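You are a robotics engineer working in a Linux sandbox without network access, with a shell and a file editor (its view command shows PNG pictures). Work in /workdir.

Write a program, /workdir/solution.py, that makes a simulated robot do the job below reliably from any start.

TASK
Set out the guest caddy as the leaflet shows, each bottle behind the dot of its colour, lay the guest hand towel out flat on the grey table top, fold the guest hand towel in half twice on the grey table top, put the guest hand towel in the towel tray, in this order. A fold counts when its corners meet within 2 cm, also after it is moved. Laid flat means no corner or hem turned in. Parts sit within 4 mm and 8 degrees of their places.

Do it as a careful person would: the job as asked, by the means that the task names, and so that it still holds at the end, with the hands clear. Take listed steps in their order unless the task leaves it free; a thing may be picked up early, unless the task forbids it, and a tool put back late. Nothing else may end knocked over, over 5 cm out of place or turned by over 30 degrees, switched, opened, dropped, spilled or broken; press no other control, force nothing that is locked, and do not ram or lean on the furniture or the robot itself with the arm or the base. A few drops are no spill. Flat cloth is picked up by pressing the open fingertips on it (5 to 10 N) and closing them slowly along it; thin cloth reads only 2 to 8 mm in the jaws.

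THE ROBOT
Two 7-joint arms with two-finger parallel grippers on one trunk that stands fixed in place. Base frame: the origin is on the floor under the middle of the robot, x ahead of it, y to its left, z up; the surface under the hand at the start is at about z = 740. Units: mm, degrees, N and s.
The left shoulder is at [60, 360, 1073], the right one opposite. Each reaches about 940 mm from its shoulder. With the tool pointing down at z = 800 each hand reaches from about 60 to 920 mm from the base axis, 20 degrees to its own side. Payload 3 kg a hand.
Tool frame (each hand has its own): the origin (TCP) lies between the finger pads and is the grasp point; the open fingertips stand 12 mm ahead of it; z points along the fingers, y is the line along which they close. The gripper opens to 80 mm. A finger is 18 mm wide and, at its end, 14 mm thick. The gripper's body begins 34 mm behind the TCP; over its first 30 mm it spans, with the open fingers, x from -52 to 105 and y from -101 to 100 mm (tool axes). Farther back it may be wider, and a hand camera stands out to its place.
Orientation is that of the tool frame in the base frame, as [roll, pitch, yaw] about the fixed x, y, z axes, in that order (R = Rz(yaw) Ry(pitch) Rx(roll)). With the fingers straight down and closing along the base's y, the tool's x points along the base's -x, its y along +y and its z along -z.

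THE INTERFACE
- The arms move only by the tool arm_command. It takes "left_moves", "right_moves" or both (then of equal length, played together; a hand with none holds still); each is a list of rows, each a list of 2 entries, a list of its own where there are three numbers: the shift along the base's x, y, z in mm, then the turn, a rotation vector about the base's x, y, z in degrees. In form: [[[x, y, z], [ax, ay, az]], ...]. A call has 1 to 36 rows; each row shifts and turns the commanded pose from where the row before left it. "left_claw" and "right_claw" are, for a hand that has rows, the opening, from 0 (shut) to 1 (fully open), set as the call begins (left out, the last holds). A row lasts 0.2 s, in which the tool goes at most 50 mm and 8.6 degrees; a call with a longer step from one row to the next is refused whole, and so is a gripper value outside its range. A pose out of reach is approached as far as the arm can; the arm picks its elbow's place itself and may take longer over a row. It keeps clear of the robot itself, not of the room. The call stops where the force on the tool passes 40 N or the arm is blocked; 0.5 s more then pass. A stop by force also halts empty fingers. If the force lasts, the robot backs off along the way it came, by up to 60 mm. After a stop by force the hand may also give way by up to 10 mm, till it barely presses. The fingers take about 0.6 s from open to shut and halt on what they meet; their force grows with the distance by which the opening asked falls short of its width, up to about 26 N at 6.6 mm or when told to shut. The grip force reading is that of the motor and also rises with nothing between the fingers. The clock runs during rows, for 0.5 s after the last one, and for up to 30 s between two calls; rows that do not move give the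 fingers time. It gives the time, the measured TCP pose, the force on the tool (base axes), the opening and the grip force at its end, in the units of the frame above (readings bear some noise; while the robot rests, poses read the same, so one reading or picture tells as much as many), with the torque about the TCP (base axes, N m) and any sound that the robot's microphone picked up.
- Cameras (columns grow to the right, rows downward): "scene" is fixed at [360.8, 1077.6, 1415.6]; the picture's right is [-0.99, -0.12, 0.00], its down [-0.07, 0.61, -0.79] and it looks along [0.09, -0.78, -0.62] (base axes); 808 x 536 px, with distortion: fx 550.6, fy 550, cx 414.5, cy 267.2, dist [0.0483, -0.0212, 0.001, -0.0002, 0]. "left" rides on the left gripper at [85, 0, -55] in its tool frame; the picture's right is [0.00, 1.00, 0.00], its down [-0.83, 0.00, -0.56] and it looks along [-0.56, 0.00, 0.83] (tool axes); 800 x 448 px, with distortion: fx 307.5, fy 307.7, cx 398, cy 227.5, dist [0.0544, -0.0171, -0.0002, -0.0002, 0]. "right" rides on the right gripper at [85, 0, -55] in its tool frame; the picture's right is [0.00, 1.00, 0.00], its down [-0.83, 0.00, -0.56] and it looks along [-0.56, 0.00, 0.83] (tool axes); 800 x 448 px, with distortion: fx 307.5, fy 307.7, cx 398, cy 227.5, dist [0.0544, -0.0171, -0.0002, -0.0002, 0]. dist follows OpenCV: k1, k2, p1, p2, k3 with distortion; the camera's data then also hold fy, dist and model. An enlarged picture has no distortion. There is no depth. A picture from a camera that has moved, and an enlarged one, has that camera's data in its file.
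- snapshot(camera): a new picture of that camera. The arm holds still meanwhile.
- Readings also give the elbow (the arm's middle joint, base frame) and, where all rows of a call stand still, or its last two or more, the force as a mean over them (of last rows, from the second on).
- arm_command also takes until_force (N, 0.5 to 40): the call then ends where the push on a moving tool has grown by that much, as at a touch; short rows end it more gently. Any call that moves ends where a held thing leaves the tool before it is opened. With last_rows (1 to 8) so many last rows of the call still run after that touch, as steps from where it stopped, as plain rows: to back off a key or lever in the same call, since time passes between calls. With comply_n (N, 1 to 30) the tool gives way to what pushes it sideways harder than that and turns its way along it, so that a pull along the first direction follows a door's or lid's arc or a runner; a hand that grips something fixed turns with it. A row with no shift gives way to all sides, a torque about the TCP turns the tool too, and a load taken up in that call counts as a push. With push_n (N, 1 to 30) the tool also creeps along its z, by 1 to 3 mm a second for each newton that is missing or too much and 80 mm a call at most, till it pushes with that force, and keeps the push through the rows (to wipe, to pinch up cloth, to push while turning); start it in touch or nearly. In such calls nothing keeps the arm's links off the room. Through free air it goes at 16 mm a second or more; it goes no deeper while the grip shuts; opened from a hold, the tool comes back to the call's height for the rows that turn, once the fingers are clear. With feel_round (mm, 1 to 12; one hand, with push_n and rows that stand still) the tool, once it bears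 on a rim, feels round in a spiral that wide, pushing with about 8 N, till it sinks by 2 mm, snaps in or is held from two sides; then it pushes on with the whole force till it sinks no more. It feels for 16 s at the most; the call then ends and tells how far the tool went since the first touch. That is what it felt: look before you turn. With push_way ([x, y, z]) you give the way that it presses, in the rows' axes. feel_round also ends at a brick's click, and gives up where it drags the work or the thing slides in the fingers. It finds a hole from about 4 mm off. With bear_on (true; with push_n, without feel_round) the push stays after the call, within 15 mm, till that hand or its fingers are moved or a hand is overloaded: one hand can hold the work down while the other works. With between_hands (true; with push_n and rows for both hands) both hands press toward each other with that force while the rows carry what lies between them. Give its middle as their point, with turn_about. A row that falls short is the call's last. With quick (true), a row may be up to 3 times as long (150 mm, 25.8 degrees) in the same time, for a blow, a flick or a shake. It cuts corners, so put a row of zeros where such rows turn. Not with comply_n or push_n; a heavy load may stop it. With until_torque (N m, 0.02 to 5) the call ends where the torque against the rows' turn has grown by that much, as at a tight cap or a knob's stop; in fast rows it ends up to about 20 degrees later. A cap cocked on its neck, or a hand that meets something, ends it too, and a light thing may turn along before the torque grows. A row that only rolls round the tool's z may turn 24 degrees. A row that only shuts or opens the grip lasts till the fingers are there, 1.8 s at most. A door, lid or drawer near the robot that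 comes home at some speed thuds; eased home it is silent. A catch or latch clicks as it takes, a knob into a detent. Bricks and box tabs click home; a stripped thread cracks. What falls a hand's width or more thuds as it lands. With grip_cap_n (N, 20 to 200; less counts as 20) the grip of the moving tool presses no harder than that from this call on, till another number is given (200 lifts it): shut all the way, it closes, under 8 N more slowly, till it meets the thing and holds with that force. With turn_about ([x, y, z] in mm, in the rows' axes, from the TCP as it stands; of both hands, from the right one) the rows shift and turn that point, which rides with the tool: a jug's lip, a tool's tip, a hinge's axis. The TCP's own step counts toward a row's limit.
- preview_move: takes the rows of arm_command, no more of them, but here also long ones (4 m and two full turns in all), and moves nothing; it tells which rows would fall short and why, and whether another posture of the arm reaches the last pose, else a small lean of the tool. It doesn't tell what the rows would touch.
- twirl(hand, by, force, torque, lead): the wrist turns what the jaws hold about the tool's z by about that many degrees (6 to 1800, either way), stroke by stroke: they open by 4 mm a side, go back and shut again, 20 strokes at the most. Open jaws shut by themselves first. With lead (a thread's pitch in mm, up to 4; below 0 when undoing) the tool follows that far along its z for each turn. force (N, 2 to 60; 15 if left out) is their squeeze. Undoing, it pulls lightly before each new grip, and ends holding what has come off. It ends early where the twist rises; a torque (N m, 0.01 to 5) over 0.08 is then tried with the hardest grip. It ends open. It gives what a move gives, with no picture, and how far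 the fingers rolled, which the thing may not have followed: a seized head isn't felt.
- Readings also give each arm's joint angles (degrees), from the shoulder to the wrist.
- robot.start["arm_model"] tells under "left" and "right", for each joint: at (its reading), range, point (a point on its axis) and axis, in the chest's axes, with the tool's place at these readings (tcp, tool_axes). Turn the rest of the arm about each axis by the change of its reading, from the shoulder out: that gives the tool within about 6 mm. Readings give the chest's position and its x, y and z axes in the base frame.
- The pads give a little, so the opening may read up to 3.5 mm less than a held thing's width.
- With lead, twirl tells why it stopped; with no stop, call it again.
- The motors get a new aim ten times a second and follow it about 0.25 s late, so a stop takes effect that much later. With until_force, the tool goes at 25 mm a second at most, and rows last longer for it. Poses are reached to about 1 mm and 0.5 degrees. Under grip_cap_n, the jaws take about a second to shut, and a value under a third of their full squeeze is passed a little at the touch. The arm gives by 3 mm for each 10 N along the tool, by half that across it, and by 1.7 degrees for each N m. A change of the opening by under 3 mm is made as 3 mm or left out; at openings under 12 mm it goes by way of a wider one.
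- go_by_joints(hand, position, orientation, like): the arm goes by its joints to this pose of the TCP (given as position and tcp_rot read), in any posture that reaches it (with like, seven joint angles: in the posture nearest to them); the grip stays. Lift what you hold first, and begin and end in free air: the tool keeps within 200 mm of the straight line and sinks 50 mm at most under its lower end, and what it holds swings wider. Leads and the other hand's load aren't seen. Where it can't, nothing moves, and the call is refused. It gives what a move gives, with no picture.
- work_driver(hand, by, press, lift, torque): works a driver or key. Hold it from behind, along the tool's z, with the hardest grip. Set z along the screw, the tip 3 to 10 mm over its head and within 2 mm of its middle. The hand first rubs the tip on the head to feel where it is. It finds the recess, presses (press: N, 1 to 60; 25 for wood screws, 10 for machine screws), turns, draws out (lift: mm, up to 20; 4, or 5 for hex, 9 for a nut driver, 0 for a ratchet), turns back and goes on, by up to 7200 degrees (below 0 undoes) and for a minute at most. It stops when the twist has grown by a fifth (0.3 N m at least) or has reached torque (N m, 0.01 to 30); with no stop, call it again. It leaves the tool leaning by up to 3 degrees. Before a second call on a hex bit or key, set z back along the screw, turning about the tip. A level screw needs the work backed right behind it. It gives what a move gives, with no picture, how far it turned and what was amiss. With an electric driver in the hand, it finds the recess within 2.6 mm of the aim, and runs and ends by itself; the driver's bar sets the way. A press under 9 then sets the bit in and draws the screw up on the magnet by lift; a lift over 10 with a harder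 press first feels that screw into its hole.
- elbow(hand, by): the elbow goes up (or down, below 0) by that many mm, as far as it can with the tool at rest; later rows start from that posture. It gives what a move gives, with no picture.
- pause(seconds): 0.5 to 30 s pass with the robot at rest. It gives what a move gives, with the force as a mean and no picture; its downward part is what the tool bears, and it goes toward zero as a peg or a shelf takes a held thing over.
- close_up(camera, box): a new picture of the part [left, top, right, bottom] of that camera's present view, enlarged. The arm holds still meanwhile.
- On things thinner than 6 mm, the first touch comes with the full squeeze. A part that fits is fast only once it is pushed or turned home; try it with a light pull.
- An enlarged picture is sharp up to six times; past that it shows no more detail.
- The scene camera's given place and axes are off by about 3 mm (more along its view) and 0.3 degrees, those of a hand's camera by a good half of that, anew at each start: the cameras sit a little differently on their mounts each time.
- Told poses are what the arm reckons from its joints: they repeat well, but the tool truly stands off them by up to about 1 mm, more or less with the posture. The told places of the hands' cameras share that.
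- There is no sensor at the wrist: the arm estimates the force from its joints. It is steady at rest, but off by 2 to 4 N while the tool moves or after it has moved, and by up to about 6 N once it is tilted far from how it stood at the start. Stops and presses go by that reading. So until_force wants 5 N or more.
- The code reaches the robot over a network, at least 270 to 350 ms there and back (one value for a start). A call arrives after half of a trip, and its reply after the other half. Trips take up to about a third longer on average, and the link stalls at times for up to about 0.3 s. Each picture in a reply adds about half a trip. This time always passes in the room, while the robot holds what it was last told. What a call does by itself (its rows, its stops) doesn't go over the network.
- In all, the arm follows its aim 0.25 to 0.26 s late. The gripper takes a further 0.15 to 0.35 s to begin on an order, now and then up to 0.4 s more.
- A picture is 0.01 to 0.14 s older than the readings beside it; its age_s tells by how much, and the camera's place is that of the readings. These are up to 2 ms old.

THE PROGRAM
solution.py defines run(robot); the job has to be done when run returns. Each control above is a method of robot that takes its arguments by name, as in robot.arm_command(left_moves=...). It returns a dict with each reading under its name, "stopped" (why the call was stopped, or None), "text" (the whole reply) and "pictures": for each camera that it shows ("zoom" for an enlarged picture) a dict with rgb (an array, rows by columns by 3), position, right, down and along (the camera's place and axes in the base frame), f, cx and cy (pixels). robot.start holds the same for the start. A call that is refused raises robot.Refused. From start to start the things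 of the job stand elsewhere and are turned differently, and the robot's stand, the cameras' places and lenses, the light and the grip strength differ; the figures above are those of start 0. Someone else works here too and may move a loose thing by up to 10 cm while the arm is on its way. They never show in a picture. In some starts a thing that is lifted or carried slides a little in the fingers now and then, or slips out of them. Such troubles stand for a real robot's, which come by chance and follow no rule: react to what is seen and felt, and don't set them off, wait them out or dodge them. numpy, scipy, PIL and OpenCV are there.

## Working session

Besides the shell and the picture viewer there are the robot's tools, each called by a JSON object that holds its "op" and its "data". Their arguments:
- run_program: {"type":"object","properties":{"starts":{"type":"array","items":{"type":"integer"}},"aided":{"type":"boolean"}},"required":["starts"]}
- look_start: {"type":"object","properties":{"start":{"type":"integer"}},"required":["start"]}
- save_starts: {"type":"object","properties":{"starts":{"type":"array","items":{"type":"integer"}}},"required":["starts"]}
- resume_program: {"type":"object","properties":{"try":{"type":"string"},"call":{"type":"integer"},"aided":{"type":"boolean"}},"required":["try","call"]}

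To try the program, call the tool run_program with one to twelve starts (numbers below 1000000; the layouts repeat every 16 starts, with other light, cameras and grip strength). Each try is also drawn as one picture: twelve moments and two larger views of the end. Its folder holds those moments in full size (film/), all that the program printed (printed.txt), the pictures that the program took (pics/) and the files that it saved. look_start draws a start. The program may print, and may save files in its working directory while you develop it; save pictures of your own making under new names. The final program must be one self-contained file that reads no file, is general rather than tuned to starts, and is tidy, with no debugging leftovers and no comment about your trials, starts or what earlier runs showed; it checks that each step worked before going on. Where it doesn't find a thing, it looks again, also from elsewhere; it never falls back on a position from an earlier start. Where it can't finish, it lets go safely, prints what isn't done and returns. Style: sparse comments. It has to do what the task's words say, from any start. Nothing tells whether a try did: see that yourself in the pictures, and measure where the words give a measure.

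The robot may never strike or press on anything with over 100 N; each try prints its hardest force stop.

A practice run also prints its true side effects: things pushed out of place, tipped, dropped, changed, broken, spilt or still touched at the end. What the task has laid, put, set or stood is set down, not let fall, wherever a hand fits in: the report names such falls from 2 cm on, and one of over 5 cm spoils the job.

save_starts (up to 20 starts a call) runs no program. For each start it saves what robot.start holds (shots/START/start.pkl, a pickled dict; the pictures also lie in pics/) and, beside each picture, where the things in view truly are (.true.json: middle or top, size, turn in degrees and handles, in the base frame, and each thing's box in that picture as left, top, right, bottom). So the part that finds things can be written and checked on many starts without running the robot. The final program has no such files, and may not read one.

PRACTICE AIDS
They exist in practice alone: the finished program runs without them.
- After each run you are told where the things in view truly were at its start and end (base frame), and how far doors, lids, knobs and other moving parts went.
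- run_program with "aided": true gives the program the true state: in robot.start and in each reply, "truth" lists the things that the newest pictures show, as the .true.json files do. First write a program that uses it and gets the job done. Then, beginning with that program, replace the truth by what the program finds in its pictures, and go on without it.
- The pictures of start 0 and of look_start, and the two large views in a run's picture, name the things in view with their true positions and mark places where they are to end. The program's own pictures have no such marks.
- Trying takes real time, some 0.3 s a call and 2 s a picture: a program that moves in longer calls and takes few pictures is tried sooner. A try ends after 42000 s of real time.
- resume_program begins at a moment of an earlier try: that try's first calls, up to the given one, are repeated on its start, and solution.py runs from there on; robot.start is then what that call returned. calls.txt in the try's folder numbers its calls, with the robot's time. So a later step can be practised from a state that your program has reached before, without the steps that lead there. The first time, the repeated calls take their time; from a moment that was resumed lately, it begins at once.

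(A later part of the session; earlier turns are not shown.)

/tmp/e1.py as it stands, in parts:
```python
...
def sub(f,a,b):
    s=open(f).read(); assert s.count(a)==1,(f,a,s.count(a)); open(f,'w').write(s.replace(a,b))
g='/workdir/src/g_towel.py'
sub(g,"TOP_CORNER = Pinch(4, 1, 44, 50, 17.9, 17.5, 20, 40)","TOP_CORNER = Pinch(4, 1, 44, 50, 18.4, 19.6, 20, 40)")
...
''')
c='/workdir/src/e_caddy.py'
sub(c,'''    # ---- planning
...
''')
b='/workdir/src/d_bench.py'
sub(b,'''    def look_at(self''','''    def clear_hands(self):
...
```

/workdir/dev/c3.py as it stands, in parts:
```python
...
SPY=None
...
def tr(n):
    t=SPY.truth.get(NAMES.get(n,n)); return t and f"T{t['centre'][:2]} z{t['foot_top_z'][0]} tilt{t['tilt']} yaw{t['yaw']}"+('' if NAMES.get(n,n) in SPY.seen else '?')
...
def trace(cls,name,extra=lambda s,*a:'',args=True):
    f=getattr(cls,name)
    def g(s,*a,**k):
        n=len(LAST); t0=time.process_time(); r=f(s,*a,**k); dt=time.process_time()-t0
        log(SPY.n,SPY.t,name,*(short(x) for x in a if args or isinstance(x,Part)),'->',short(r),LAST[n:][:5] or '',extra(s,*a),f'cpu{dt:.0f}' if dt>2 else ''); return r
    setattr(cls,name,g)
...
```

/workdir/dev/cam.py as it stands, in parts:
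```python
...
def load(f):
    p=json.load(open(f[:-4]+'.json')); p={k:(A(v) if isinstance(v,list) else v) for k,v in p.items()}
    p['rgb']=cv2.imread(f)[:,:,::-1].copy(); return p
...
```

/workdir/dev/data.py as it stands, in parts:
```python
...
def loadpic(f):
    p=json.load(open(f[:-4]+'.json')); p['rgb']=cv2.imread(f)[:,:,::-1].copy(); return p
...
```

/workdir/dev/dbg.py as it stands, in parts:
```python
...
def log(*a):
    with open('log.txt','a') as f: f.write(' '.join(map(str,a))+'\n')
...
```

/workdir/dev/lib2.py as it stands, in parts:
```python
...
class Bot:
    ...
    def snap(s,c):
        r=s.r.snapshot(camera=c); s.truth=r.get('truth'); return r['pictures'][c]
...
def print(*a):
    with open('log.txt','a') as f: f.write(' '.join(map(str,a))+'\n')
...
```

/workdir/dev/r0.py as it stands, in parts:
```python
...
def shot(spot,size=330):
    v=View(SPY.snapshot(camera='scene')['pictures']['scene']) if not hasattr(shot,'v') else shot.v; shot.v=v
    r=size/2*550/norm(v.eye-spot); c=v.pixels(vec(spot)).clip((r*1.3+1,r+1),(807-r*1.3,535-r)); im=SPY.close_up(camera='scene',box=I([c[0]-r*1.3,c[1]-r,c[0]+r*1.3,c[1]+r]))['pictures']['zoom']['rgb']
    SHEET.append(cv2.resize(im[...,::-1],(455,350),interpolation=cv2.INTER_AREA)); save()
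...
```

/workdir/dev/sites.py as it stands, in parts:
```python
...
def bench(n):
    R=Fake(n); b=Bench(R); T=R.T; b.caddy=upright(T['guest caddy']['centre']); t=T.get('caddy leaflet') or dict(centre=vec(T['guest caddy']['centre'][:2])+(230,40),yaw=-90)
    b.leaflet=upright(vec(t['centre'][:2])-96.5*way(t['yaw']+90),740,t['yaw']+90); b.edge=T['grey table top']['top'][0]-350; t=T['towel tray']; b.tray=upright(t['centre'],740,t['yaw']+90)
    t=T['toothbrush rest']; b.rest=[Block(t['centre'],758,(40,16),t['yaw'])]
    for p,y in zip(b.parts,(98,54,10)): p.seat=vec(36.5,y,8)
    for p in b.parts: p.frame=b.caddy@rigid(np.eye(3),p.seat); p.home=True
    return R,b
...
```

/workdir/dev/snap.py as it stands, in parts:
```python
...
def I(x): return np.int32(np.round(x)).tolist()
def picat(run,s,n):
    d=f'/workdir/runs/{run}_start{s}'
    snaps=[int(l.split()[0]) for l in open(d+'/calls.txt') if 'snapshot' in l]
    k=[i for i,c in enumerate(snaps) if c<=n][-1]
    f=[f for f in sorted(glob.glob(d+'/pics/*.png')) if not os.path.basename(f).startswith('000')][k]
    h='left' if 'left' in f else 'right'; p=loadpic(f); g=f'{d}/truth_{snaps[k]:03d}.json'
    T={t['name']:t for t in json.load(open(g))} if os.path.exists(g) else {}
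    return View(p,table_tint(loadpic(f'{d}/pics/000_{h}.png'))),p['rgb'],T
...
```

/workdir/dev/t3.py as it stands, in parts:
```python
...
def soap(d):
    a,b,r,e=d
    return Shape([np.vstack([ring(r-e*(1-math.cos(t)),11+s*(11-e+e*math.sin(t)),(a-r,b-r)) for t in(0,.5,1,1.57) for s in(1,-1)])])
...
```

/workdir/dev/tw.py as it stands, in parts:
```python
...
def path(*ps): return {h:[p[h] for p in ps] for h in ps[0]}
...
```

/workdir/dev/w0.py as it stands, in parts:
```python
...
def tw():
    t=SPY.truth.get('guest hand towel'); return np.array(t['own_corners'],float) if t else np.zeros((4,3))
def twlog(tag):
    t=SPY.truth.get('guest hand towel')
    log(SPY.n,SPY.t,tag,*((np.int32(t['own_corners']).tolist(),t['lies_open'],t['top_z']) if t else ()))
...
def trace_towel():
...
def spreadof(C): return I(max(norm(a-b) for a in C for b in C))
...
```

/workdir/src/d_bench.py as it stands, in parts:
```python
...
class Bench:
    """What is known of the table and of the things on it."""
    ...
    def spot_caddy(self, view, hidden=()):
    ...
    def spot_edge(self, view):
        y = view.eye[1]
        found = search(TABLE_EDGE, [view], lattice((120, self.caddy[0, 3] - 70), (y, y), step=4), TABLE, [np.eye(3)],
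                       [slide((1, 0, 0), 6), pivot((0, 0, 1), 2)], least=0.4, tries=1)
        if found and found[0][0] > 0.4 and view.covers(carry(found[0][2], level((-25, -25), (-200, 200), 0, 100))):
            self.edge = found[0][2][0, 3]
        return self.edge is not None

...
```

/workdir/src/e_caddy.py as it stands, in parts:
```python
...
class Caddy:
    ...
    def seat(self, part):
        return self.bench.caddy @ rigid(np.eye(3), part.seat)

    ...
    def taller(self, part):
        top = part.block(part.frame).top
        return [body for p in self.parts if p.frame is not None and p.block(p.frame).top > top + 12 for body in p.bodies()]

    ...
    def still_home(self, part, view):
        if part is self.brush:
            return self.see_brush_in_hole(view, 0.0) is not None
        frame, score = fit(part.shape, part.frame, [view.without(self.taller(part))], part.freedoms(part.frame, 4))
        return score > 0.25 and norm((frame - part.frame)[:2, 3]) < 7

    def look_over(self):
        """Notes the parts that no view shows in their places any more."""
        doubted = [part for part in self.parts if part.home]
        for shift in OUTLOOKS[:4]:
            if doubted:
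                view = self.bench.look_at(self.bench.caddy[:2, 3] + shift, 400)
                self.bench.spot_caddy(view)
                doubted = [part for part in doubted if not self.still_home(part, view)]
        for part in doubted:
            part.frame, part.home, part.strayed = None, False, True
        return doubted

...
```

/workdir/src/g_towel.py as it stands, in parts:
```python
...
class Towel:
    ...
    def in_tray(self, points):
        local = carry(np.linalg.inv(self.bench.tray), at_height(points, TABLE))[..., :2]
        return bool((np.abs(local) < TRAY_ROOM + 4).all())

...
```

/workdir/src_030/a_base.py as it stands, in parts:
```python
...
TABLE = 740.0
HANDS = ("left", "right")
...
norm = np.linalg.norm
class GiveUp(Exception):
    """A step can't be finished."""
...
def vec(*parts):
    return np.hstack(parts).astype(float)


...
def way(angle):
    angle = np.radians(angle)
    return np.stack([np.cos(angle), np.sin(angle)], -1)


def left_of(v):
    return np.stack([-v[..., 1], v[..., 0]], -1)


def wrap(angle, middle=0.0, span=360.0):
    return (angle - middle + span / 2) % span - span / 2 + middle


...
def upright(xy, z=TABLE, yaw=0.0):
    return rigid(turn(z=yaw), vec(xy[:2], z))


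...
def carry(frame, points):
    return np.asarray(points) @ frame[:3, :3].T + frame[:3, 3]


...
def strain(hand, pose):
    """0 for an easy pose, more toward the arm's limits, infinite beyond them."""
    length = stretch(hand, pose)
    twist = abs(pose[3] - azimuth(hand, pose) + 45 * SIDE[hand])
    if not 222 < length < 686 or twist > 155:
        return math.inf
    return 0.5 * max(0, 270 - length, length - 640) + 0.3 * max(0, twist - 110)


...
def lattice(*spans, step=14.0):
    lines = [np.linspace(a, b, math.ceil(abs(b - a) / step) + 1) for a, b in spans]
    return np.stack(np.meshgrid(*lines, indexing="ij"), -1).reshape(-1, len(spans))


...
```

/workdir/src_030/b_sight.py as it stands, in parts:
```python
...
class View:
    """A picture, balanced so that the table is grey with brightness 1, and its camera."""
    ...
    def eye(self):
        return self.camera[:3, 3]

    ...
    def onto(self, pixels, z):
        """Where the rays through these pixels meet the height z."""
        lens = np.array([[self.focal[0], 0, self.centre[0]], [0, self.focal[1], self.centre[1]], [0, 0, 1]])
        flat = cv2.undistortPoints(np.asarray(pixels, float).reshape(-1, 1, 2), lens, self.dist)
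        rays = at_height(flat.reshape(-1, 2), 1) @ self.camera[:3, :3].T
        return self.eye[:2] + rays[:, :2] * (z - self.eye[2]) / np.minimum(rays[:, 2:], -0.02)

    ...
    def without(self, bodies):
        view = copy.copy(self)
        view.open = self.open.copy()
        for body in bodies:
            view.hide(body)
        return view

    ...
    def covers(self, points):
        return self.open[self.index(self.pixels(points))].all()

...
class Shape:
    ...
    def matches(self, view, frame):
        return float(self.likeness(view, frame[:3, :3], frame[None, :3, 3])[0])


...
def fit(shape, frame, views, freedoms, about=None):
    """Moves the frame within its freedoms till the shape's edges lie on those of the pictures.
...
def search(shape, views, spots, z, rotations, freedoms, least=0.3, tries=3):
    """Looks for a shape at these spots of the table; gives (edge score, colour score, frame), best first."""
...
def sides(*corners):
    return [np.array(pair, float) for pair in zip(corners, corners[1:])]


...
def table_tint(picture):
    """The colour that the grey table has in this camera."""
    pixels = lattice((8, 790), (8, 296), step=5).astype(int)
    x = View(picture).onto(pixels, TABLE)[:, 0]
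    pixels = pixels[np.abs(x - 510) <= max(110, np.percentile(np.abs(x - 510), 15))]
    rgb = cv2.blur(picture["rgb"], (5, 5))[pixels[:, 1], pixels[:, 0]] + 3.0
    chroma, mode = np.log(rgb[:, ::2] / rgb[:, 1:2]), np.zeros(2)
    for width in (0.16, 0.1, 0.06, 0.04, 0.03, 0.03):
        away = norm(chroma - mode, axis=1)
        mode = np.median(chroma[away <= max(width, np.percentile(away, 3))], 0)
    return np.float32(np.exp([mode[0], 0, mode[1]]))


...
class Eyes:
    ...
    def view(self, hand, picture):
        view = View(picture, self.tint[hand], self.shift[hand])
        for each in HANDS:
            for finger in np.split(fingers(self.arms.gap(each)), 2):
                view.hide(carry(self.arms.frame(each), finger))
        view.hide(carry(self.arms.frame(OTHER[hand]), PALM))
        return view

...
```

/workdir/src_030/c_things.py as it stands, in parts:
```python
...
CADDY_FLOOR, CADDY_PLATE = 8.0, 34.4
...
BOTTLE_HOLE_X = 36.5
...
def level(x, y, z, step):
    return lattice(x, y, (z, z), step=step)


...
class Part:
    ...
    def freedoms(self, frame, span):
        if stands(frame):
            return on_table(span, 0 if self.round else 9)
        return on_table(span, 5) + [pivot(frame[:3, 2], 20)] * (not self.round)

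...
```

View /workdir/dev/a.png

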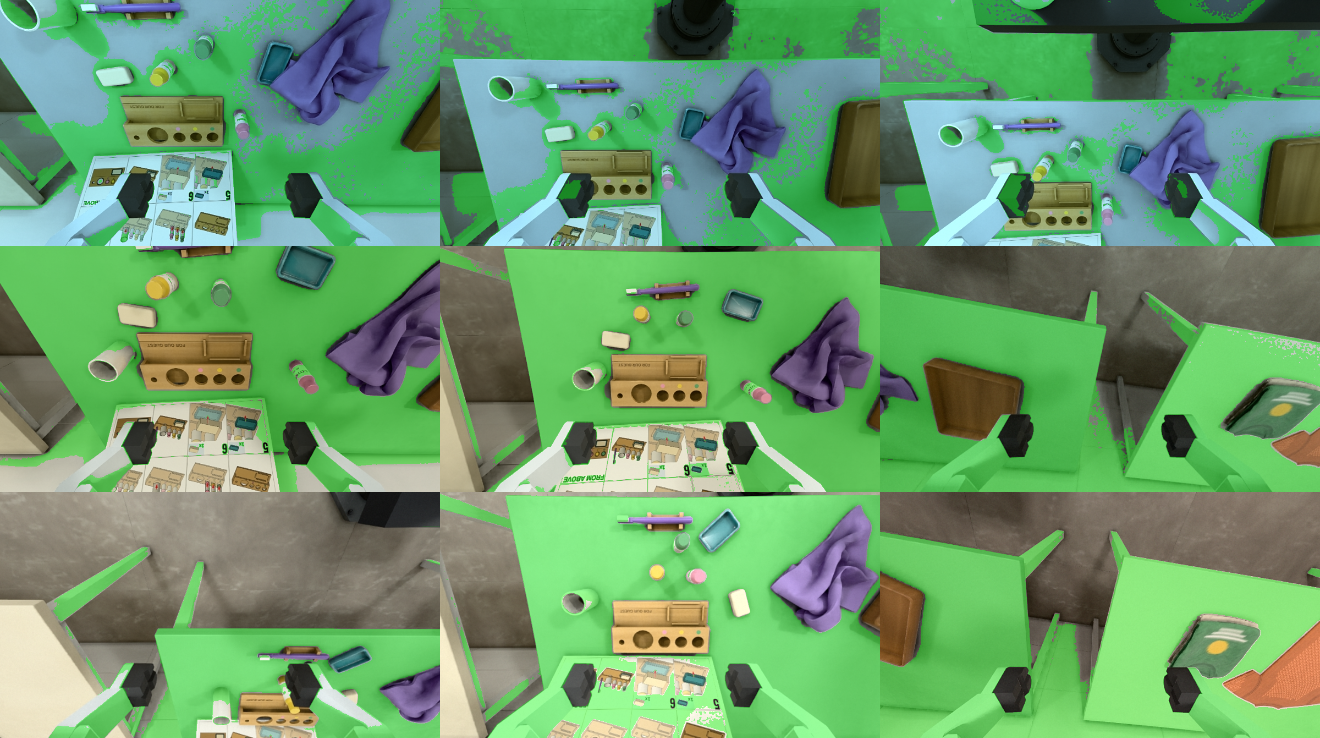

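```bash
cd /workdir; sed -n 1,93p src/b_sight.py; sed -n '/^class Eyes/,$p' src/b_sight.py; ls shots | wc -l; python - <<'E'
import json
for s in range(16):
    T={t['name']:t for t in json.load(open(f'/workdir/shots/{s}/pics/000_scene.true.json'))} if 0 else None
E
ls shots/0 shots/0/pics; cat dev/data.py
```

```text
# ---------------------------------------------------------------- pictures

# Hue, its tolerance and least saturation, in the plane (log R/G, log B/G) with the table at 0.
COLOURS = {"pink": (15, 20, 0.22), "purple": (62, 22, 0.22), "teal": (180, 20, 0.2), "green": (-137, 20, 0.25),
           "yellow": (-83, 12, 0.45), "wood": (-61, 14, 0.33), "cream": (-72, 36, 0.06)}
OPPONENT = np.float32([[0.33, 0.34, 0.33], [1, -1, 0], [0, 0.8, -0.8]])
EDGE_HALF = 0.03


class View:
    """A picture, balanced so that the table is grey with brightness 1, and its camera."""

    def __init__(self, picture, tint=np.float32(1), shift=(0, 0, 0)):
        self.camera = rigid(np.column_stack([picture[k] for k in ("right", "down", "along")]), picture["position"])
        self.camera[:3, 3] = carry(self.camera, shift)
        self.focal, self.centre = vec(picture["f"], picture.get("fy", picture["f"])), vec(picture["cx"], picture["cy"])
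        self.dist = vec(picture.get("dist", np.zeros(5)))
        rgb = (picture["rgb"].astype(np.float32) + 3) / tint
        soft = cv2.GaussianBlur(rgb, (0, 0), 1.0)
        red, blue = np.log(soft[..., 0] / soft[..., 1]), np.log(soft[..., 2] / soft[..., 1])
        self.hue, self.saturation = np.degrees(np.arctan2(blue, red)), np.hypot(red, blue)
        plain = soft[:290, :, 1][self.saturation[:290] < 0.05]
        level = np.median(plain) if plain.size > 2000 else 170.0
        self.bright = soft[..., 1] / level
        self.image = cv2.GaussianBlur(rgb / level, (0, 0), 0.7) @ OPPONENT.T
        self.open = np.ones(self.hue.shape, np.uint8)
        self.open[:2] = self.open[-2:] = self.open[:, :2] = self.open[:, -2:] = 0
        self.masks, self.slopes = {}, None

    @property
    def eye(self):
        return self.camera[:3, 3]

    def pixels(self, points):
        local = (points - self.eye) @ self.camera[:3, :3]
        flat = local[..., :2] / np.maximum(local[..., 2:], 1)
        r2 = np.minimum((flat ** 2).sum(-1, keepdims=True), 3)
        bent = flat * (1 + r2 * (self.dist[0] + r2 * self.dist[1]) + 2 * flat @ self.dist[[3, 2], None])
        return (bent + r2 * self.dist[[3, 2]]) * self.focal + self.centre

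    def onto(self, pixels, z):
        """Where the rays through these pixels meet the height z."""
        lens = np.array([[self.focal[0], 0, self.centre[0]], [0, self.focal[1], self.centre[1]], [0, 0, 1]])
        flat = cv2.undistortPoints(np.asarray(pixels, float).reshape(-1, 1, 2), lens, self.dist)
        rays = at_height(flat.reshape(-1, 2), 1) @ self.camera[:3, :3].T
        return self.eye[:2] + rays[:, :2] * (z - self.eye[2]) / np.minimum(rays[:, 2:], -0.02)

    def index(self, pixels):
        rows, columns = self.open.shape
        return (np.clip(pixels[..., 1] + 0.5, 0, rows - 1).astype(int),
                np.clip(pixels[..., 0] + 0.5, 0, columns - 1).astype(int))

    def hide(self, points):
        """Takes what lies behind this convex body out of the view."""
        points = points[(points - self.eye) @ self.camera[:3, 2] > 15]
        if len(points) > 2:
            cv2.fillConvexPoly(self.open, cv2.convexHull(np.int32(self.pixels(points).clip(-4000, 4000))), 0)

    def without(self, bodies):
        view = copy.copy(self)
        view.open = self.open.copy()
        for body in bodies:
            view.hide(body)
        return view

    def mask(self, colour):
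        if colour not in self.masks:
            if colour == "table":
                found = (self.saturation < 0.07) & (self.bright > 0.45) & (self.bright < 1.3)
            elif colour == "white":
                found = (self.saturation < 0.2) & (self.bright > 1.13)
            elif colour == "pale":
                ground = cv2.medianBlur(np.uint8(self.bright.clip(0, 1.7) * 150), 151) / 150
                found = (self.bright > 1.04 * ground) & (self.saturation < 0.13)
            elif colour == "ridge":
                size = int(9 * self.focal[0] / max(self.eye[2] - 825, 100)) | 1
                kernel = cv2.getStructuringElement(cv2.MORPH_ELLIPSE, (size + 2, size + 2))
                found = (cv2.morphologyEx(self.bright, cv2.MORPH_TOPHAT, kernel) > 0.04) & (self.saturation < 0.2)
            else:
                hue, tolerance, least = COLOURS[colour]
                found = (np.abs(wrap(self.hue - hue)) < tolerance) & (self.saturation > least)
                if colour == "cream":
                    found &= (self.saturation < 0.3) & (self.bright > 1)
            self.masks[colour] = found
        return self.masks[colour]

    def shows(self, colour, points):
        where = self.index(self.pixels(points))
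        return self.mask(colour)[where] & (self.open[where] > 0)

    def covers(self, points):
        return self.open[self.index(self.pixels(points))].all()

class Eyes:
    """The hand cameras; the place of each is set right by the sight of its own finger pads."""

    def __init__(self, arms):
        self.arms, self.tint, self.shift, self.first = arms, {}, {}, {}
        for hand in HANDS:
            picture, tool = arms.robot.start["pictures"][hand], arms.frame(hand)
            self.tint[hand] = table_tint(picture)
            view = View(picture, self.tint[hand])
            seen, score = fit(PADS, tool, [view], [slide(*f) for f in zip(view.camera[:3, :3].T, (7, 7, 12))])
            self.shift[hand] = ((tool - seen)[:3, 3] @ view.camera[:3, :3] + PADS_BIAS) * (score > 0.45)
            self.first[hand] = self.view(hand, picture)

    def view(self, hand, picture):
        view = View(picture, self.tint[hand], self.shift[hand])
        for each in HANDS:
            for finger in np.split(fingers(self.arms.gap(each)), 2):
                view.hide(carry(self.arms.frame(each), finger))
        view.hide(carry(self.arms.frame(OTHER[hand]), PALM))
        return view

    def look(self, hand):
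        return self.view(hand, self.arms.robot.snapshot(camera=hand)["pictures"][hand])


54
shots/0:
pics
start.pkl

shots/0/pics:
000_left.json
000_left.png
000_left.true.json
000_right.json
000_right.png
000_right.true.json
000_scene.json
000_scene.png
000_scene.true.json
import json,glob,cv2,numpy as np,re,os,pickle
def loadpic(f):
    p=json.load(open(f[:-4]+'.json')); p['rgb']=cv2.imread(f)[:,:,::-1].copy(); return p
def runpics(d,cam=''):
    fs=sorted(f for f in glob.glob(d+'/pics/*.png') if not os.path.basename(f).startswith('000')); ts=sorted(glob.glob(d+'/truth_*.json'))
    return [(f,{t['name']:t for t in json.load(open(g)) if 'centre' in t or 'grey' in t['name']}) for f,g in zip(fs,ts) if cam in f] if len(fs)==len(ts) else print('mismatch',d,len(fs),len(ts))
def shot(s):
    st=pickle.load(open(f'/workdir/shots/{s}/start.pkl','rb')); T={}
    for f in glob.glob(f'/workdir/shots/{s}/pics/*.true.json'):
        for t in json.load(open(f))['things']:
            if 'centre' in t or 'grey' in t['name']: T[t['name']]=t
    return st,T
SHOTS=sorted(int(s) for s in os.listdir('/workdir/shots'))
```

```bash
cd /workdir/dev; cat > tint1.py <<'E'
from snap import *
TT={}
for n in range(16):
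    _,T=shot(n); TT[n]=T['grey table top']
print(TT[0],TT[5])
def mode_of(ch,start,w=None):
    mode=start
    for width in (0.16, 0.1, 0.06, 0.04, 0.03, 0.03):
        away=norm(ch-mode,axis=1); mode=np.median(ch[away<=max(width,np.percentile(away,3))],0)
    return mode
def new_tint(picture):
    pixels = lattice((8, 790), (8, 296), step=5).astype(int)
    x = View(picture).onto(pixels, TABLE)[:, 0]
    pixels = pixels[np.abs(x - 510) <= max(110, np.percentile(np.abs(x - 510), 15))]
    rgb = cv2.blur(picture["rgb"], (5, 5))[pixels[:, 1], pixels[:, 0]] + 3.0
    chroma = np.log(rgb[:, ::2] / rgb[:, 1:2])
    seeds=chroma[::7]
    sc=np.exp(-(norm(seeds[:,None]-chroma,axis=2)/0.04)**2)@(rgb[:,1]**2)*np.exp(-(norm(seeds,axis=1)/0.3)**2)
    mode=seeds[sc.argmax()]
    for _ in range(3): mode=np.median(chroma[norm(chroma-mode,axis=1)<0.04],0)
    return mode
seen=set(); rows=[]
for d in sorted(glob.glob('/workdir/runs/0*_start*'))+sorted(glob.glob('/workdir/shots/*')):
    s=int(re.search(r'(\d+)$',d)[1])
    if s in seen or not os.path.exists(d+'/pics/000_left.json'): continue
    if 'runs' in d and 'resum' in open(d+'/calls.txt').read()[:300]: continue
    seen.add(s); t=TT[s%16]
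    for h in HANDS:
        p=loadpic(f'{d}/pics/000_{h}.png'); px=lattice((8,790),(8,296),step=4).astype(int); xy=View(p).onto(px,TABLE)
        c=vec(t['top'][:2]); px=px[(np.abs(xy-c+(90,0))<(250,max(t['size'][:2])/2-20)).all(1)]
        rgb=cv2.blur(p['rgb'],(5,5))[px[:,1],px[:,0]]+3.; ch=np.log(rgb[:,::2]/rgb[:,1:2])
        ok=norm(ch,axis=1)<.45
        if ok.sum()<50: print(s,h,'no table'); continue
        ref=mode_of(ch[ok],np.median(ch[ok],0)); old=np.log(table_tint(p)[::2]); new=new_tint(p)
        rows.append((norm(old-ref),norm(new-ref),norm(ref)))
        if max(rows[-1][:2])>.03: print(s,h,ok.sum(),I(100*ref),I(100*old),I(100*new))
rows=np.array(rows); print(len(rows),(rows[:,:2]>.03).sum(0),I(100*np.percentile(rows[:,2],[50,90,99,100])))
E
timeout 500 python tint1.py
```

```text
{'name': 'grey table top', 'top': [638.0, 200.0, 740.0], 'size': [1400.0, 680.0], 'yaw': -90.0} {'name': 'grey table top', 'top': [738.0, -200.0, 740.0], 'size': [1400.0, 680.0], 'yaw': -90.0}
114 right 10267 [-32, 10] [-29, 4] [-32, 10]
186 [1 0] [5, 10, 19, 33]
```

```bash
cd /workdir; cat > /tmp/e2.py <<'E'
exec(open('/tmp/e1.py').read().split("g='/workdir")[0])
sub('/workdir/src/b_sight.py','''    chroma, mode = np.log(rgb[:, ::2] / rgb[:, 1:2]), np.zeros(2)
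    for width in (0.16, 0.1, 0.06, 0.04, 0.03, 0.03):
        away = norm(chroma - mode, axis=1)
        mode = np.median(chroma[away <= max(width, np.percentile(away, 3))], 0)
''','''    chroma = np.log(rgb[:, ::2] / rgb[:, 1:2])
    seeds = chroma[::7]
    support = np.exp(-(norm(seeds[:, None] - chroma, axis=2) / 0.04) ** 2) @ rgb[:, 1] ** 2
    mode = seeds[np.argmax(support * np.exp(-(norm(seeds, axis=1) / 0.3) ** 2))]
    for _ in range(3):
        mode = np.median(chroma[norm(chroma - mode, axis=1) < 0.04], 0)
''')
sub('/workdir/src/d_bench.py','''least=0.4, tries=1)
        if found and found[0][0] > 0.4 and view.covers(carry(found[0][2], level((-25, -25), (-200, 200), 0, 100))):
            self.edge = found[0][2][0, 3]
''','''least=0.55, tries=2)
        for score, colour, frame in found[:1]:
            floor = carry(frame, level((-25, -25), (-200, 200), 0, 100))
            if score > 0.4 and colour > 0.55 and view.eye[0] > frame[0, 3] - 70 and view.covers(floor):
                self.edge = frame[0, 3]
''')
sub('/workdir/src/a_base.py',"+ 0.3 * max(0, twist - 110)","+ 0.3 * max(0, twist - 110) + 2 * max(0, twist - 147)")
E
python /tmp/e2.py; cd dev; cat > edge2.py <<'E'
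from snap import *
E=[288,388,338,288,388,388,388,338,338,338,388,338,288,188,238,338]
class B: pass
seen=set(); res=[]
for d in sorted(glob.glob('/workdir/runs/0[23]*_start*'))[::-1]:
    s=int(re.search(r'(\d+)$',d)[1])
    if s in seen or not os.path.exists(d+'/pics/000_left.json'): continue
    seen.add(s); b=B(); b.edge=None; b.caddy=upright(shot(s%16)[1]['guest caddy']['centre'])
    tint={h:table_tint(loadpic(f'{d}/pics/000_{h}.png')) for h in HANDS}
    for k,f in enumerate([f for f in sorted(glob.glob(d+'/pics/*.png')) if 'scene' not in f][:4]):
        v=View(loadpic(f),tint['left' if 'left' in f else 'right'])
        if Bench.spot_edge(b,v): break
    res.append((s,k,b.edge and round(b.edge-E[s%16])))
print(len(res),[r for r in res if r[2] is None or abs(r[2])>3],np.bincount([r[1] for r in res]))
E
timeout 500 python edge2.py
```

```text
Traceback (most recent call last):
  File "/workdir/dev/edge2.py", line 8, in <module>
    seen.add(s); b=B(); b.edge=None; b.caddy=upright(shot(s%16)[1]['guest caddy']['centre'])
                                                     ~~~~~~~~~~~~~^^^^^^^^^^^^^^^
KeyError: 'guest caddy'
```

```bash
cd /workdir/dev; sed -i "s/shot(s%16)\[1\]\['guest caddy'\]\['centre'\]/shot(s%16)[1].get('guest caddy',dict(centre=(E[s%16]+280,0)))['centre']/" edge2.py; timeout 500 python edge2.py
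cat > over1.py <<'E'
exec(open('/workdir/dev/sites.py').read())
import snap
from snap import I
NAMES={'green bottle':'guest shampoo bottle','yellow bottle':'guest conditioner bottle','pink bottle':'guest lotion bottle','beaker':'guest beaker','toothbrush':'guest toothbrush','soap dish':'guest soap dish','soap':'guest soap'}
for d in sorted(glob.glob('/workdir/runs/029_start*')):
    s=int(re.search(r'(\d+)$',d)[1]); L=open(d+'/log.txt').read()
    m=re.search(r'^(\d+) \S+ set_out',L,re.M)
    if not m: continue
    snaps=[int(l.split()[0]) for l in open(d+'/calls.txt') if 'snapshot' in l and int(l.split()[0])<=int(m[1])]
    for n in snaps[::-1][:8]:
        v,rgb,T=snap.picat('029',s,n)
        if v.eye[2]<1100 or 'guest caddy' not in T: continue
        R,b=bench(s%16); c=Caddy(b); t=T['guest caddy']; b.caddy=upright(t['centre'],740,wrap(t['yaw']+90,0,180))
        for p in b.parts[:3]: p.seat=vec(BOTTLE_HOLE_X,carry(np.linalg.inv(b.caddy),vec(T[NAMES[p.name]]['centre']))[1],CADDY_FLOOR)
        for p in b.parts: p.frame=c.seat(p)
        print(s,n,I(v.eye),b.spot_caddy(v),[(p.name[:5],c.still_home(p,v)) for p in b.parts]); break
E
python over1.py
```

```text
75 [(106, 2, -5), (101, 3, None), (39, 2, -4), (38, 1, -4), (37, 1, -5), (17, 3, None), (63, 2, -5), (59, 3, None), (5, 3, None), (1, 1, -4)] [ 0  5 65  5]
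100 168 [437, -361, 1188] True [('green', np.True_), ('yello', np.True_), ('pink ', np.True_), ('beake', np.True_), ('tooth', True), ('soap ', np.True_), ('soap', np.True_)]
101 169 [558, -560, 1189] True [('green', np.True_), ('yello', np.True_), ('pink ', np.True_), ('beake', np.True_), ('tooth', True), ('soap ', np.True_), ('soap', np.True_)]
104 179 [510, -309, 1190] True [('green', np.True_), ('yello', np.True_), ('pink ', np.True_), ('beake', np.True_), ('tooth', True), ('soap ', np.True_), ('soap', np.True_)]
109 205 [362, -260, 1190] True [('green', np.True_), ('yello', np.True_), ('pink ', np.True_), ('beake', np.True_), ('tooth', True), ('soap ', np.True_), ('soap', np.True_)]
```

```bash
cd /workdir/dev; cat >> over1.py <<'E'
    out=[]
    for p in b.parts:
        if p is c.brush: continue
        f,sc=fit(p.shape,p.frame,[v.without(c.taller(p))],p.freedoms(p.frame,4)); out.append((p.name[:6],round(sc,2),round(p.shape.matches(v,f),2),I(norm((f-p.frame)[:2,3])),I(norm(vec(T[NAMES[p.name]]['centre'][:2])-p.frame[:2,3]))))
    print('   ',out)
    n0=[k for k in snaps if snap.picat('029',s,k)[0].eye[2]>1100][2]; v=snap.picat('029',s,n0)[0]; out=[]
    for p in b.parts:
        f,sc=fit(p.shape,p.frame,[v.without(c.taller(p))],p.freedoms(p.frame,4)); out.append((p.name[:6],round(sc,2),round(p.shape.matches(v,f),2),bool(c.still_home(p,v))))
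    print('  empty',n0,out)
E
python over1.py | grep -v True_; sed -n 46,171p ../src/c_things.py | grep -n -A4 "SOAP\b\|^DISH\b" | head -40
```

```text
    [('green ', 0.54, 0.92, 3, 3), ('yellow', 0.54, 0.85, 2, 2), ('pink b', 0.53, 0.85, 2, 2), ('beaker', 0.57, 0.88, 2, 2), ('soap d', 0.47, 0.0, 1, 184), ('soap', 0.43, 0.0, 2, 179)]
  empty 7 [('green ', 0.0, 0.0, False), ('yellow', 0.0, 0.0, False), ('pink b', 0.0, 0.0, False), ('beaker', 0.0, 0.0, False), ('toothb', 0.0, 0.0, False), ('soap d', 0.0, 0.0, False), ('soap', 0.0, 0.0, False)]
    [('green ', 0.6, 1.0, 0, 2), ('yellow', 0.65, 1.0, 1, 3), ('pink b', 0.62, 1.0, 1, 3), ('beaker', 0.67, 0.92, 1, 3), ('soap d', 0.81, 1.0, 1, 3), ('soap', 0.49, 0.0, 5, 137)]
  empty 32 [('green ', 0.59, 1.0, True), ('yellow', 0.34, -0.08, True), ('pink b', 0.29, 0.0, True), ('beaker', 0.22, 0.2, False), ('toothb', 0.22, 0.0, False), ('soap d', 0.49, 0.0, True), ('soap', 0.52, 0.0, True)]
    [('green ', 0.6, 1.0, 2, 2), ('yellow', 0.66, 1.0, 2, 2), ('pink b', 0.64, 1.0, 3, 2), ('beaker', 0.64, 1.0, 1, 3), ('soap d', 0.77, 1.0, 3, 1), ('soap', 0.4, 0.0, 5, 205)]
  empty 7 [('green ', 0.0, 0.0, False), ('yellow', 0.0, 0.0, False), ('pink b', 0.0, 0.0, False), ('beaker', 0.0, 0.0, False), ('toothb', 0.0, 0.0, False), ('soap d', 0.0, 0.0, False), ('soap', 0.0, 0.0, False)]
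    [('green ', 0.62, 1.0, 2, 3), ('yellow', 0.68, 0.92, 2, 3), ('pink b', 0.56, 1.0, 2, 3), ('beaker', 0.69, 0.92, 1, 2), ('soap d', 0.78, 1.0, 3, 4), ('soap', 0.56, 0.0, 6, 261)]
  empty 7 [('green ', 0.0, 0.0, False), ('yellow', 0.0, 0.0, False), ('pink b', 0.0, 0.0, False), ('beaker', 0.0, 0.0, False), ('toothb', 0.0, 0.0, False), ('soap d', 0.0, 0.0, False), ('soap', 0.0, 0.0, False)]
31:DISH = Shape([np.vstack([ring(9.5, 13, (16, 32.8)), ring(9.5, 0, (14.6, 32.6))])], lines=[ring(4, 14.4, (17.2, 34.3))],
32-             probes=[("teal", level((-20, 20), (-36, 36), 12, 12), ring(6, 8, (30, 47), count=8))])
33:SOAP = Shape([np.vstack([ring(0.3 + 6.5 * math.cos(a), 11 + side * (4.5 + 6.5 * math.sin(a)), (11.3, 26.2))
34-                         for a in (0, 0.5, 1, 1.57) for side in (1, -1)])],
35-             probes=[("cream", level((-12, 12), (-27, 27), 22, 9),
36-                      np.array([(x, y, 12) for x, y in lattice((-30, 30), (-45, 45), step=15)
37-                                if abs(x) > 29 or abs(y) > 44]))])
--
123:        Part("soap", SOAP, (14, 29, 4, 22), 66, 80, [(0.8 * abs(p), from_above((0, 0, 10), p)) for p in pitches],
124-             [0, 180], flat, vec(DISH_SEAT, CADDY_FLOOR + 7), 9)]
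125-
126-
```

```bash
cd /workdir; cat > /tmp/e3.py <<'E'
exec(open('/tmp/e1.py').read().split("g='/workdir")[0])
c='/workdir/src/e_caddy.py'
sub(c,"return score > 0.25 and norm((frame - part.frame)[:2, 3]) < 7","return score > 0.2 and part.shape.matches(view, frame) > 0.25 and norm((frame - part.frame)[:2, 3]) < 7")
sub(c,"doubted = [part for part in self.parts if part.home]","doubted = [part for part in self.parts if part.home and not (part is self.dish and self.soap.home)]")
E
python /tmp/e3.py; cd dev; cat > over2.py <<'E'
exec(open('/workdir/dev/over1.py').read().split('for d in')[0])
for d in sorted(glob.glob('/workdir/runs/0[12]*_start*')):
    s=int(re.search(r'(\d+)$',d)[1]); run=d.split('/')[-1][:3]
    if not os.path.exists(d+'/log.txt'): continue
    m=re.search(r'^(\d+) \S+ is_home soap \. -> True',open(d+'/log.txt').read(),re.M)
    if not m: continue
    try: v,rgb,T=snap.picat(run,s,int(m[1])); t=T['guest caddy']
    except Exception: continue
    R,b=bench(s%16); c=Caddy(b); b.caddy=upright(t['centre'],740,wrap(t['yaw']+90,0,180)); p=c.soap; p.frame=c.seat(p)
    f,sc=fit(p.shape,p.frame,[v],p.freedoms(p.frame,4)); print((run,s,round(sc,2),round(p.shape.matches(v,f),2)),end=' ')
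E
timeout 300 python over2.py
```

```text
('017', 16, 0.71, 1.0) ('017', 17, 0.61, 1.0) ('017', 18, 0.44, 1.0) ('017', 19, 0.72, 1.0) ('017', 21, 0.85, 1.0) ('017', 23, 0.87, 1.0) ('017', 24, 0.65, 1.0) ('017', 28, 0.89, 1.0) ('017', 29, 0.85, 1.0) ('017', 30, 0.81, 1.0) ('017', 31, 0.59, 1.0) ('018', 16, 0.83, 1.0) ('018', 19, 0.6, 1.0) ('018', 21, 0.62, 1.0) ('018', 22, 0.78, 1.0) ('018', 23, 0.84, 1.0) ('018', 24, 0.79, 1.0) ('018', 25, 0.61, 1.0) ('018', 26, 0.79, 1.0) ('018', 27, 0.69, 1.0) ('018', 28, 0.66, 1.0) ('018', 31, 0.49, 0.79) 
```

```bash
cd /workdir/dev; cat > w8.py <<'E'
def state(T):
    C=tw()[T.order]; X=way(T.hem_end); N=np.array([X,T.sideways*left_of(X)])
    return [I([*(N@(c-C[0])[:2]),c[2]-740]) for c in C[1:]],spreadof(C[:,:2])
_in=Towel.inspect
def inspect(T,o):
    r=_in(T,o); tray=T.in_tray(o.middle)
    if hasattr(T,'order'): log(SPY.n,SPY.t,'INSP','tray' if tray else 'table',r and I(r[2]@r[1]),*state(T),sides(o,T.hem_end),*(['low',I(r[2]@(r[0]+r[1]-T.lowest)),I(T.lowest-tw()[T.order[0],:2])] if r and not tray and T.lowest is not None else []))
    return r
Towel.inspect=inspect
_sq=Towel.square_up
def square_up(T,o):
    r=_sq(T,o); log(SPY.n,SPY.t,'TRAY' if T.in_tray(o.middle) else 'ERR2',r<20,round(r,1) if r<99 else None,*state(T),'redone',T.redone); return r
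Towel.square_up=square_up
_ff=Towel.first_fold
def first_fold(T,o):
    C=tw(); i=np.argsort(C[:,0]); B,A=(sorted(j,key=lambda k:-C[k,1]*T.sideways) for j in(i[:2],i[2:])); T.order=[A[0],B[0],B[1],A[1]]
    r=_ff(T,o); C=tw()[T.order]; f=vec(1,T.sideways,1)
    log(SPY.n,SPY.t,'ERR1',r,I((C[1]-C[0])*f),I((C[2]-C[3])*f),round(T.apart[0],1)); return r
Towel.first_fold=first_fold
_lk=Towel.look
def look(T,layers=1):
    if SPY.t>LIMIT: raise GiveUp('time')
    o=_lk(T,layers); twlog(f'look a{o.area:.2f} {sides(o,T.hem_end)}'); return o
Towel.look=look
_lay=Towel.lay
def lay(T,p,d): log('   lay short' if d else '   lay sure'); return _lay(T,p,d)
Towel.lay=lay
LIMIT=950
_dj=do_job
def do_job(*a):
    try: _dj(*a); log(SPY.n,SPY.t,'DONE',a[1])
    except Exception:
        import traceback; log('CRASH',traceback.format_exc()[-500:]); raise
_run=run
@guarded
def run(robot):
    trace_towel(); trace(Caddy,'set_out',args=False); trace(Caddy,'put_in'); trace(Caddy,'look_over'); trace(Caddy,'still_home'); trace(Caddy,'lower',args=False); trace(Towel,'crosswise_site')
    trace(Caddy,'is_home',lambda s,p,v:f'{tr(p.name)} seat{s.seat(p)[:2,3]}')
    _run(robot)
E
cat faketowel.py; cat fake.py | head -70
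```

```text
# smoke test of a towel experiment: python dev/faketowel.py exp.py layouts...
exec(open('/workdir/dev/sites.py').read())
exp=sys.argv[1]
for f in('dbg.py','c3.py'): exec(open('/workdir/dev/'+f).read())
def log(*a):
    if a[0]=='CRASH' or a[0]=='BAD' or VERB: print(*a)
VERB='-v' in sys.argv
for e in exp.split(','): exec(compile(open('/workdir/dev/'+e).read(),e,'exec'))
_Bench=Bench; _follow=Arms.follow
def follow(s,paths,*a,**k):
    for h,ps in paths.items():
        ps=[s.pose(h)]+list(ps)
        for a0,b0 in zip(ps,ps[1:]):
            bad=[p for p in np.linspace(a0,b0,5)[1:] if strain(h,p)==math.inf or crowding(p,50,B.blocks())==math.inf and p[2]>775]
            if bad: log('BAD',[f.name for f in traceback.extract_stack()[-6:-1] if f.name!='g'][-3:],h,bad[0],round(stretch(h,bad[0])),round(bad[0][3]-azimuth(h,bad[0])+45*SIDE[h])); break
    return _follow(s,paths,*a,**k)
import traceback; Arms.follow=follow
def after(name,fn,before=False):
    f=getattr(Towel,name)
    def g(s,*a,**k):
        if before: fn(s,*a)
        r=f(s,*a,**k)
        if not before: fn(s,*a)
        return r
    setattr(Towel,name,g)
def setp(p): R.poly=np.array(p,float)
after('lay',lambda s,*a:setp(level_quad(s.near,411)))
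def pulled(s,st,p,*a):
    if p.layers==1: setp(level_quad(s.far-(207,0),207))
after('take_hem',pulled)
def half(s,st,p,*a):
    if p.layers==4: setp(level_quad(s.far-(207,0),207))
    if p.layers==2: d=s.sideways; q=level_quad(s.far-(207,0),207); q[q[:,1]*d<s.far[1]*d,1]=s.far[1]; setp(q)
after('turn_over',half)
def snapshot(s,camera,f=Fake.snapshot):
    r=f(s,camera); p=r['pictures'][camera]; v=View(p); im=np.full((448,800,3),150,np.uint8)
    pts=np.vstack([np.linspace(a,b,30) for a,b in zip(s.poly,np.roll(s.poly,-1,0))]); cv2.fillPoly(im,[np.int32(v.pixels(at_height(pts,746)).clip(-3000,3000))],(125,90,150))
    p['rgb']=np.uint8(im*B.eyes.tint[camera]); c=at_height(np.resize(s.poly,(4,2)),743).tolist()
    SPY.truth['guest hand towel']=dict(own_corners=c,lies_open=1,top_z=750); return r
Fake.snapshot=snapshot
for n in [int(a) for a in sys.argv[2:] if a.isdigit()]:
    Bench=_Bench; R,B=bench(n); R.parts=[]; t=R.T['guest hand towel']; C=np.array(t['own_corners'],float)[:,:2]; a=heading(C[3]-t['centre'][:2]); R.poly=C[3]+np.array([(0,0),(-165,150),(-285,20),(-270,-30),(-190,-50),(-218,-120),(-150,-125),(-60,-50)])@turn(z=a)[:2,:2].T
    def Bench(robot): B.arms.robot=robot; B.get_bearings=lambda:None; return B
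    print('layout',n); run(R); print('  t',round(R.t))
# kinematic stand-in: catches Python errors and shows the plans
import sys,copy; sys.path.insert(0,'/workdir/dev')
from data import *
for f in sorted(glob.glob('/workdir/src/*.py')): exec(compile(open(f).read(),f,'exec'))
np.set_printoptions(suppress=True,precision=0,linewidth=200)
from layouts import things
NAMES={'green bottle':'guest shampoo bottle','yellow bottle':'guest conditioner bottle','pink bottle':'guest lotion bottle','beaker':'guest beaker','toothbrush':'guest toothbrush','soap dish':'guest soap dish','soap':'guest soap'}
def truthframe(t):
    if 'brush' in t['name'] and t['tilt']>45:
        e=vec(way(t['yaw']-90),0); return rigid(lying(t['yaw']-90),vec(t['centre'][:2],757)-84*e)
    return upright(t['centre'],t['foot_top_z'][0],t['yaw']+90)
class Fake:
    class Refused(Exception): pass
    def __init__(s,n):
        s.start=shot(n)[0]; s.now={k:v for k,v in s.start.items() if k!='pictures'}; s.T={}; s.t=0; s.F={}; s.held={}
        for k in range(n%16,48,16): s.T.update(things(k))
    def frame(s,h): return rigid(Rotation.from_euler('xyz',s.now[h+'_tcp_rot'],degrees=True).as_matrix(),s.now[h+'_position'])
    def arm_command(s,**k):
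        s.now=dict(s.now,stopped=None)
        for h in HANDS:
            if h+'_moves' not in k: continue
            F=s.frame(h); assert 0<len(k[h+'_moves'])<=36; s.t+=1+.2*len(k[h+'_moves'])
            if h+'_claw' in k:
                assert 0<=k[h+'_claw']<=1; s.now[h+'_finger_gap']=80*k[h+'_claw']; s.held.pop(h,None)
                if k[h+'_claw']==0:
                    s.now[h+'_finger_gap']=11
                    for p in s.parts:
                        if p.name in s.F and p.block(s.F[p.name]).distance(F[None,:3,3])<22 and p is s.cur: s.held[h]=p,np.linalg.inv(F)@s.F[p.name]; s.now[h+'_finger_gap']=p.width
            for d,r in k[h+'_moves']:
                assert norm(d)<=50 and norm(r)<=8.6,(d,r); F=rigid(turn(*r)@F[:3,:3],F[:3,3]+d)
            s.now[h+'_position']=F[:3,3].tolist(); s.now[h+'_tcp_rot']=Rotation.from_matrix(F[:3,:3]).as_euler('xyz',degrees=True).tolist()
            if h in s.held:
                G=F@s.held[h][1]; G[2,3]=max(G[2,3],745.7 if G[2,2]<.7 else 740); s.F[s.held[h][0].name]=G
        return s.now
    def go_by_joints(s,**k): return s.now
    def preview_move(s,**k): return {'text':'every row is in reach'}
    def snapshot(s,camera):
        p=dict(s.start['pictures'][camera]); F0=rigid(Rotation.from_euler('xyz',s.start[camera+'_tcp_rot'],degrees=True).as_matrix(),s.start[camera+'_position']); M=s.frame(camera)@np.linalg.inv(F0)
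        p['position']=carry(M,p['position'])
        for a in('right','down','along'): p[a]=M[:3,:3]@p[a]
        return {'pictures':{camera:p}}
if __name__=='__main__':
  _fit,_search=fit,search
  for n in map(int,sys.argv[1:]):
    fit,search=_fit,_search
    R=Fake(n); b=Bench(R); R.parts=b.parts; T=R.T; R.F={p.name:truthframe(T[NAMES[p.name]]) for p in b.parts if NAMES[p.name] in T}
    for h in 'right','left': b.spot_cloth(b.eyes.first[h]); cl=b.cloth if h=='right' else np.vstack([cl,b.cloth])
    b.cloth=cl; b.spot_cloth=lambda v:0
    def fit(shape,F,views,fr,about=None):
        for p in b.parts:
            if p.shape is shape: return R.F[p.name],.8
        return F,.8
    def search(shape,views,spots,z,rots,fr,least=0,tries=0):
        if shape is CADDY: return [(.8,1,upright(T['guest caddy']['centre']))]
        if shape is LEAFLET: t=T.get('caddy leaflet'); return [(.8,1,upright(vec(t['centre'][:2])-96.5*way(t['yaw']+90),740,t['yaw']+90))] if t else []
        if shape is TABLE_EDGE: return [(.8,1,upright((T['grey table top']['top'][0]-350,0)))]
        if shape is TRAY: t=T['towel tray']; return [(.8,1,upright(t['centre'],740,t['yaw']+90))]
        return [(.8,1,R.F[p.name]) for p in b.parts if p.shape is shape and p.name in R.F]
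    Shape.matches=lambda *a:1
    c=Caddy(b); f=c.plan; [setattr(p,'seat',vec(36.5,y,8)) for p,y in zip(b.parts,(98,54,10))]
    def plan(p):
        R.cur=p; t0=time.time(); pl,d=f(p)
        if not pl or pl.cost>55 or not d or pl.hand=='left': print('  ',p.name,d,pl and (round(pl.cost),pl.hand,pl.pick,pl.place),round(time.time()-t0))
        return pl,d
    import time; c.plan=plan; print(n); print('  =>',c.set_out(b.get_bearings()),round(R.t))
```

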